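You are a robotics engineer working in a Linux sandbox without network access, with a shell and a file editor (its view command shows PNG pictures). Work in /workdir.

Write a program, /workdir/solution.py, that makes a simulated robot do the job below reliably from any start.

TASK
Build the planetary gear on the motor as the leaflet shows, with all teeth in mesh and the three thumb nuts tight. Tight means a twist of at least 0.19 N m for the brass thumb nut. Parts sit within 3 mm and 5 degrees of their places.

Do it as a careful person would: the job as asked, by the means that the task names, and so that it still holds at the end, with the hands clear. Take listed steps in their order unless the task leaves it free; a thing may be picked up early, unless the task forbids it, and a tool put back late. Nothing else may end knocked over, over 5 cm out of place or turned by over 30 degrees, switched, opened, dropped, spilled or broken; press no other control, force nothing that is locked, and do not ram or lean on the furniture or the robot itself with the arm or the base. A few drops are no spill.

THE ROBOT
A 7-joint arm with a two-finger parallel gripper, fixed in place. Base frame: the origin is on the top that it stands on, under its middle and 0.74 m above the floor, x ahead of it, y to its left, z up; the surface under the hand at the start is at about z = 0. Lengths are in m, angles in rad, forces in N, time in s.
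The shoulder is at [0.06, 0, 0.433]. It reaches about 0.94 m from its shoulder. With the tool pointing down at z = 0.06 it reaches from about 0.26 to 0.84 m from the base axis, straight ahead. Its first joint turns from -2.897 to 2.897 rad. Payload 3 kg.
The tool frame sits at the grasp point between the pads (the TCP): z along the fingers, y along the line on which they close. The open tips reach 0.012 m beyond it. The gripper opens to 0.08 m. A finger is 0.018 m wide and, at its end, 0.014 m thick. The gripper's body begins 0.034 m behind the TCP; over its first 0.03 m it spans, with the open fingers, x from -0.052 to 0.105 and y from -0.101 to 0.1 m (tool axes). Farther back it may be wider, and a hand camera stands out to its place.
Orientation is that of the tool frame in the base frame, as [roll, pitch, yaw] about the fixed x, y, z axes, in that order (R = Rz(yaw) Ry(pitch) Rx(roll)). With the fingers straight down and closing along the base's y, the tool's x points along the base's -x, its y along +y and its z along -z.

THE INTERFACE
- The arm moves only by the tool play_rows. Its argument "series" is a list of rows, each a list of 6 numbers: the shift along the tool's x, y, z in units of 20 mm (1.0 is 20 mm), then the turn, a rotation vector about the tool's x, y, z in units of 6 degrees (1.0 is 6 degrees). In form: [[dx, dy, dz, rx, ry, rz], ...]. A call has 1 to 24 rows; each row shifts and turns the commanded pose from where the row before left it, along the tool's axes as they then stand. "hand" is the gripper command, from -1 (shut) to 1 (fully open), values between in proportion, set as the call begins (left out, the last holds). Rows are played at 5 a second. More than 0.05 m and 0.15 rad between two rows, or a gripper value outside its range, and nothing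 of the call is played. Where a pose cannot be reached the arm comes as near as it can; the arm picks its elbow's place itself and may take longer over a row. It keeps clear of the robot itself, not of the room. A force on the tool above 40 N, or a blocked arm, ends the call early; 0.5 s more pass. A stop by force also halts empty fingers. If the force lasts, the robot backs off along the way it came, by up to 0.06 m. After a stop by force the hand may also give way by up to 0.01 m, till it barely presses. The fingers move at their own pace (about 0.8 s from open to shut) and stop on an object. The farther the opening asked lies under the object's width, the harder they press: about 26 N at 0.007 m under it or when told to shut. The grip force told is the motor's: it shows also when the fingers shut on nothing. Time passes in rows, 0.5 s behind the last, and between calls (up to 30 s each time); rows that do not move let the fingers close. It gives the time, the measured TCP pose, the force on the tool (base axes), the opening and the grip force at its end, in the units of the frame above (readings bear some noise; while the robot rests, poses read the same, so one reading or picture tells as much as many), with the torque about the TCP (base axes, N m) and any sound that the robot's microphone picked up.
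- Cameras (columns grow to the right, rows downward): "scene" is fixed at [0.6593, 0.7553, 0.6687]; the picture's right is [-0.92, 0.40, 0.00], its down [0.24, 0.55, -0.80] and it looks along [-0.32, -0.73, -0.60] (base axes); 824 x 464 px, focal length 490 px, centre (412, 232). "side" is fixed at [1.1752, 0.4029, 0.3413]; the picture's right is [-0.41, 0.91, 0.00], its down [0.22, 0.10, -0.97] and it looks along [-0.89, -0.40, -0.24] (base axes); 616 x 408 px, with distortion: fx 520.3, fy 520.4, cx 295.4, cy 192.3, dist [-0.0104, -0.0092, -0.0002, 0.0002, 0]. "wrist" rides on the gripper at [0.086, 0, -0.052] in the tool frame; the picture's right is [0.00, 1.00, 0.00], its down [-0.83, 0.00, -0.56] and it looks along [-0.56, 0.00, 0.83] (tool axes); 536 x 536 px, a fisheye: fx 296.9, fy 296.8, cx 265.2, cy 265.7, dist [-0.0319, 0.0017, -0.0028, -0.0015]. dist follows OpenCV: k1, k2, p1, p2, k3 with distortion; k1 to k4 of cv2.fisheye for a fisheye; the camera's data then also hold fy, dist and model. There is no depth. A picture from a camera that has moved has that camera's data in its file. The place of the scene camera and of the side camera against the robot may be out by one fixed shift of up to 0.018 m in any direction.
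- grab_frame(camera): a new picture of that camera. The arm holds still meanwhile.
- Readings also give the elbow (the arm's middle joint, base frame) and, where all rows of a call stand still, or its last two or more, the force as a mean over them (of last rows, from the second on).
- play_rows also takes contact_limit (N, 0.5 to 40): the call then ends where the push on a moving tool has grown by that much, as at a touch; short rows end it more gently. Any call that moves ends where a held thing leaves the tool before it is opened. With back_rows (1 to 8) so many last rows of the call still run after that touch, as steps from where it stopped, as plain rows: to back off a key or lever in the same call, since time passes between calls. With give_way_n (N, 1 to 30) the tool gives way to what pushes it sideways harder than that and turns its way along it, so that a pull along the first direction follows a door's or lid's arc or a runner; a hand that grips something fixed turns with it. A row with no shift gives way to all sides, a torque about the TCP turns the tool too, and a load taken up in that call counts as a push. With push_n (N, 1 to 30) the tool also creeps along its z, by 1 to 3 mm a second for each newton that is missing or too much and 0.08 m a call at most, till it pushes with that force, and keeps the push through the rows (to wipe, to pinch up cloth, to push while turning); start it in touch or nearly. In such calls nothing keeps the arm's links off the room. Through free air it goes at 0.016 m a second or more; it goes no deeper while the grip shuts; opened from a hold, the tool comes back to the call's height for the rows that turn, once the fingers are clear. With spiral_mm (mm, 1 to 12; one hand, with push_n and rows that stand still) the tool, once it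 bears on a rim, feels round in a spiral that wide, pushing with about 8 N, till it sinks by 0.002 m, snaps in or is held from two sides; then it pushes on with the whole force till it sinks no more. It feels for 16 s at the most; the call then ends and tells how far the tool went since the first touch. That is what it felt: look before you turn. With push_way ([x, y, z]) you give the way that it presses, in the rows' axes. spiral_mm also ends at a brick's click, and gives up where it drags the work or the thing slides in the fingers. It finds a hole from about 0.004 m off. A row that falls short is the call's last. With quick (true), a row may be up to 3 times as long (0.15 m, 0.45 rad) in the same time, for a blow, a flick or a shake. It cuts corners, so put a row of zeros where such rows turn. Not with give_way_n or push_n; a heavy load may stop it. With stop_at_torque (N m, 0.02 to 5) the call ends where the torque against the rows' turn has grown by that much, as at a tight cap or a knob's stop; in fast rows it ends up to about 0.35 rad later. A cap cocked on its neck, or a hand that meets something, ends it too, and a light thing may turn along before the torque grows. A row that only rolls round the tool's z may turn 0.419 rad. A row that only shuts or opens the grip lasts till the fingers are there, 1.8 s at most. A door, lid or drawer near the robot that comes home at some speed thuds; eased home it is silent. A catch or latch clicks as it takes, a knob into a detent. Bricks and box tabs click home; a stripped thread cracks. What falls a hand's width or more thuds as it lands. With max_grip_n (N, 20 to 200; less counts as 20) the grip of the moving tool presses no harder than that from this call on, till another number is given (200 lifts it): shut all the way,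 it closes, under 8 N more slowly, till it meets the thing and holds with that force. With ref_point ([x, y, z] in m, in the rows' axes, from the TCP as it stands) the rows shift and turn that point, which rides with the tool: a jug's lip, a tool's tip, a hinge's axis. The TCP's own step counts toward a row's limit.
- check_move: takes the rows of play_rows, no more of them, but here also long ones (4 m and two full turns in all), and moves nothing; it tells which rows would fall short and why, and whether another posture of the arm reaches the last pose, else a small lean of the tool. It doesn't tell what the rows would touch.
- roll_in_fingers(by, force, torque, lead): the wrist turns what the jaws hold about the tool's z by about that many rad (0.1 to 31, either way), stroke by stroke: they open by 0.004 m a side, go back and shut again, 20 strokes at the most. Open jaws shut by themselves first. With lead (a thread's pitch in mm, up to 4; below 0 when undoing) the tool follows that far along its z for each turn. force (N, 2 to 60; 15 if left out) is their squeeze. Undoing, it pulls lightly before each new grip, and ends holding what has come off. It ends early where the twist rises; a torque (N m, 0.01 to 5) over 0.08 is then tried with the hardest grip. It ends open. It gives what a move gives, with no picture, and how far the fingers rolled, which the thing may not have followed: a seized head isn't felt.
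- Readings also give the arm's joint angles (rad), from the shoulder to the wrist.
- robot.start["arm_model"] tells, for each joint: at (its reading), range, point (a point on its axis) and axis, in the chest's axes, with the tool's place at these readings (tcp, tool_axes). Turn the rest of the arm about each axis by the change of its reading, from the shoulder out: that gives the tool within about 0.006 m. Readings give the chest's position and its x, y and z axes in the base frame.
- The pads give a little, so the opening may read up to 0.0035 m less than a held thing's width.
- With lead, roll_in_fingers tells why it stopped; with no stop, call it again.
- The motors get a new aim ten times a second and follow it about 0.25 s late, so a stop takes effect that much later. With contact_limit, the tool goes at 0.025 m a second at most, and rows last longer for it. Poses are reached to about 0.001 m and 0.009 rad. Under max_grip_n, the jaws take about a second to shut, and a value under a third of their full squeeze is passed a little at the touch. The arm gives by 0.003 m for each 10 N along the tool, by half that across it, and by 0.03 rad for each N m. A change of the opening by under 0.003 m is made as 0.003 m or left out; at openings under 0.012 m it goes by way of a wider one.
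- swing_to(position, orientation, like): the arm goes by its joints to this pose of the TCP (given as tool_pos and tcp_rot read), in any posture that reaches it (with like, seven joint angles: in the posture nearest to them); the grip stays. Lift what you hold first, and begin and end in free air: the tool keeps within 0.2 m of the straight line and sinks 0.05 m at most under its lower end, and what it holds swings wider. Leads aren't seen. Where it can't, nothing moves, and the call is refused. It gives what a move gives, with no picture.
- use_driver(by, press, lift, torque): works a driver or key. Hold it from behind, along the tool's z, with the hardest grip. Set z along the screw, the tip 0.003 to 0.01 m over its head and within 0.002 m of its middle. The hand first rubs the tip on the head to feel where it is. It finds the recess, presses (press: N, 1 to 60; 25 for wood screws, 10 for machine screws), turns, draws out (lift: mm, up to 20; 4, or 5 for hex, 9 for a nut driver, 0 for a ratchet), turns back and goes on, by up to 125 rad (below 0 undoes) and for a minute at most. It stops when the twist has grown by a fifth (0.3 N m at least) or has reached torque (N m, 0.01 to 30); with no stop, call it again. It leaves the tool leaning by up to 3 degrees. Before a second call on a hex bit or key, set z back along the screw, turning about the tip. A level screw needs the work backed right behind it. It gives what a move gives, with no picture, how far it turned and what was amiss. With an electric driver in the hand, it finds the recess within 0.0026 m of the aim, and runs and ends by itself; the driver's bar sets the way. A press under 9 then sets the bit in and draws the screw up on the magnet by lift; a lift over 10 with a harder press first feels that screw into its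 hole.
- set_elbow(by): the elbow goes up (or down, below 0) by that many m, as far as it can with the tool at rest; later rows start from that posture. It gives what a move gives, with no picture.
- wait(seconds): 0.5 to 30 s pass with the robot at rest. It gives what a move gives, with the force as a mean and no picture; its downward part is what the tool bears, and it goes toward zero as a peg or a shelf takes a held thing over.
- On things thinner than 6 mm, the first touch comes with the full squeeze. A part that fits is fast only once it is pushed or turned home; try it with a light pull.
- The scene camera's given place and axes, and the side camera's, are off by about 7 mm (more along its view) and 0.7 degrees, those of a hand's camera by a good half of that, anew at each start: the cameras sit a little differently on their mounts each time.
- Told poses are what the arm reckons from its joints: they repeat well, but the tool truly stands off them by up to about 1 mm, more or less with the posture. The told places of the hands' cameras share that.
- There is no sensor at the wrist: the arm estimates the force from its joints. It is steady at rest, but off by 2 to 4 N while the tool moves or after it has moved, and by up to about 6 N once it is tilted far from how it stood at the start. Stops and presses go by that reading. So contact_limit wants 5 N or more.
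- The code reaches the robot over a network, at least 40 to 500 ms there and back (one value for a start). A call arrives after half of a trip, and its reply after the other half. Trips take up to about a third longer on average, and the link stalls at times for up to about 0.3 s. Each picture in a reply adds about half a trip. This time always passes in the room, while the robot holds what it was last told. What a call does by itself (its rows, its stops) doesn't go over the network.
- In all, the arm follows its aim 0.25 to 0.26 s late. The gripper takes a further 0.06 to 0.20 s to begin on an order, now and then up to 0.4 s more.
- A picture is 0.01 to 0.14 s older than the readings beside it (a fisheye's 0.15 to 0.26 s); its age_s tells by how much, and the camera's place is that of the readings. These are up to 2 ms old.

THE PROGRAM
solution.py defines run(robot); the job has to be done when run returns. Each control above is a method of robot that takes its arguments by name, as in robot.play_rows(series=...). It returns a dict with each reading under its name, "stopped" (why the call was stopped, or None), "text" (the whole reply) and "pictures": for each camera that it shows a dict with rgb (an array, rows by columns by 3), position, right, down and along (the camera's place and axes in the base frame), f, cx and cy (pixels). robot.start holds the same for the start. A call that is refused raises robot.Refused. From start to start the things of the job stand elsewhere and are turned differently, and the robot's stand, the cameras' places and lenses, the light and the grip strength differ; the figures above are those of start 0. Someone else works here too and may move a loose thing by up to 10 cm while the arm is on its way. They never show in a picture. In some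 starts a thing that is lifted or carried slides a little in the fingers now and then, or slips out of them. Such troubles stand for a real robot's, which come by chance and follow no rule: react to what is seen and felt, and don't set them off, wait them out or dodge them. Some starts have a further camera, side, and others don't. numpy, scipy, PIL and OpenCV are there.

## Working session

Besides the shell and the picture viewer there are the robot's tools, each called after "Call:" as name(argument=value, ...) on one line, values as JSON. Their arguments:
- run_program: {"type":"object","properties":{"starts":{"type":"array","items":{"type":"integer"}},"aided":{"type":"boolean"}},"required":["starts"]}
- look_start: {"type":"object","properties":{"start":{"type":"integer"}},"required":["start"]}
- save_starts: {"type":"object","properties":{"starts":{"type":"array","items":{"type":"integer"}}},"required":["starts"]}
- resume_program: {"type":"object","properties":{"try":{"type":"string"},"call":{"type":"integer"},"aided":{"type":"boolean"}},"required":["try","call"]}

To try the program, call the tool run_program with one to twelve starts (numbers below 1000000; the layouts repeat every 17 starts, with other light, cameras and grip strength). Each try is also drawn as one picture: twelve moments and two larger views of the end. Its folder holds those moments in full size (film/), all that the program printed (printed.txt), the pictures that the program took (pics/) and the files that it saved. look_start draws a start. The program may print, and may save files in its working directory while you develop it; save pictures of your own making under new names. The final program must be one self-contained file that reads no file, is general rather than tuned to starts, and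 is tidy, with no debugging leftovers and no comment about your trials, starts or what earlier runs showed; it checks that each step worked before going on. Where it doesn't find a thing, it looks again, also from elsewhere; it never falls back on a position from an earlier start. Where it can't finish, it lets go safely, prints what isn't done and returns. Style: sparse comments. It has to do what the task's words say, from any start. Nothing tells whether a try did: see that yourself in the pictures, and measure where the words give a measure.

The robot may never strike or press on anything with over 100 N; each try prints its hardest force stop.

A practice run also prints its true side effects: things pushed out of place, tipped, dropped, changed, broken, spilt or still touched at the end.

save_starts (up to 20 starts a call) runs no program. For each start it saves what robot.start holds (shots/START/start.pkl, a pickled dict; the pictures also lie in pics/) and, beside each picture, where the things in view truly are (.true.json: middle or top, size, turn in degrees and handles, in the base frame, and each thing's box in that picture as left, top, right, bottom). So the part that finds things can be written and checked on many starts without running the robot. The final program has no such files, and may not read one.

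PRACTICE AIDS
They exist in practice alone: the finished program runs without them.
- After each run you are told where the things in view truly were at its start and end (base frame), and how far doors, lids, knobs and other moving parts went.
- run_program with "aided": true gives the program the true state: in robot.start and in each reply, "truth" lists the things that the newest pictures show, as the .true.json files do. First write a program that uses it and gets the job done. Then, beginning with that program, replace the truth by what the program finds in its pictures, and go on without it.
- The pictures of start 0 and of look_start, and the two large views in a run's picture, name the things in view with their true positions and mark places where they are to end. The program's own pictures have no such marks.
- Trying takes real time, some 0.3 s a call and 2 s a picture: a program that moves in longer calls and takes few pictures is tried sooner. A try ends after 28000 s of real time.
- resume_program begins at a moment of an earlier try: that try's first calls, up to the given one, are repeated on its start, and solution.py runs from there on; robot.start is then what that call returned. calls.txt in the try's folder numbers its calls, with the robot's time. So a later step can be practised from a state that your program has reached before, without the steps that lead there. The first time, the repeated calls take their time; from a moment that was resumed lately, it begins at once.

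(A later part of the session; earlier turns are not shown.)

View /tmp/m.png

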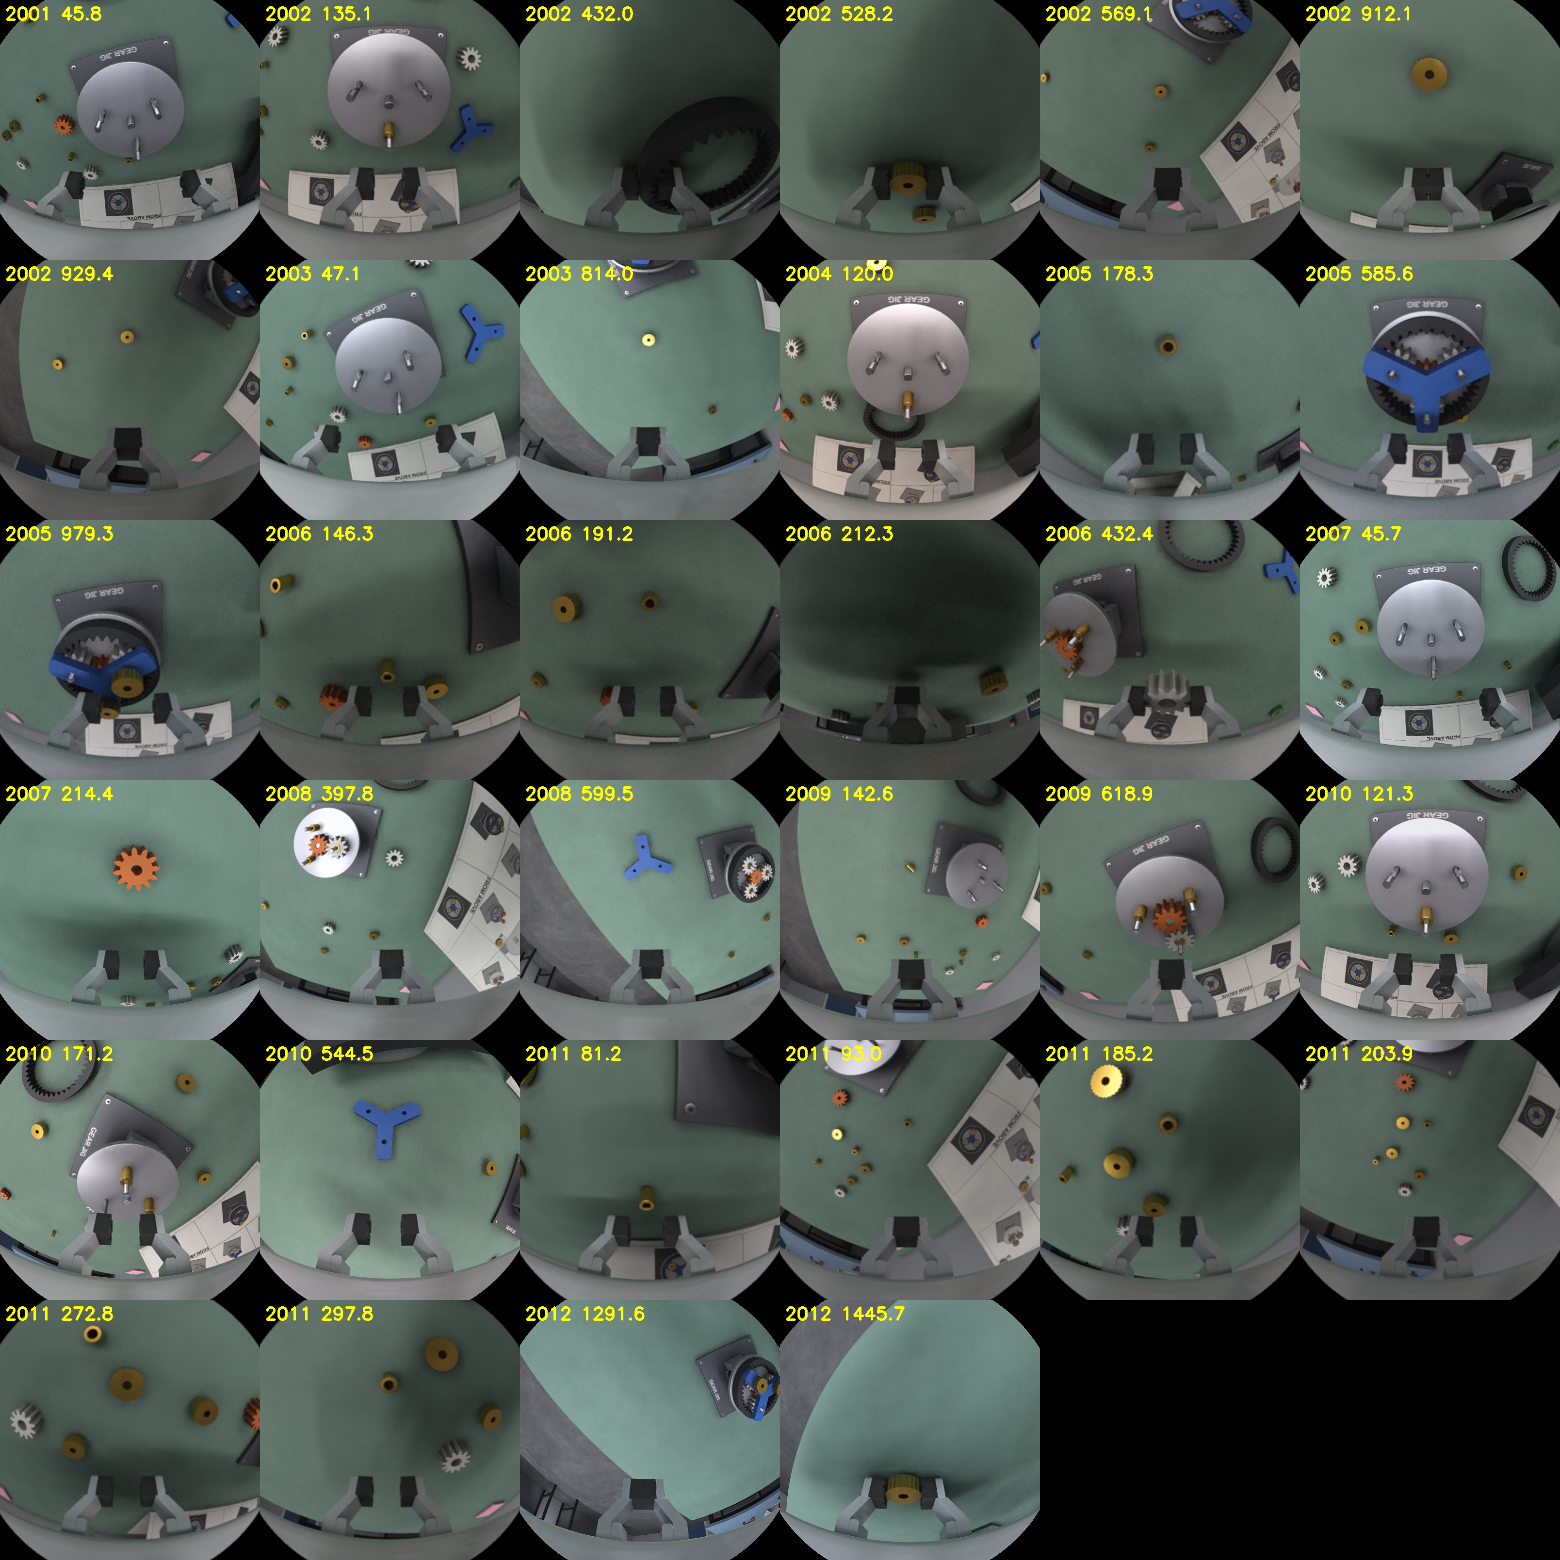

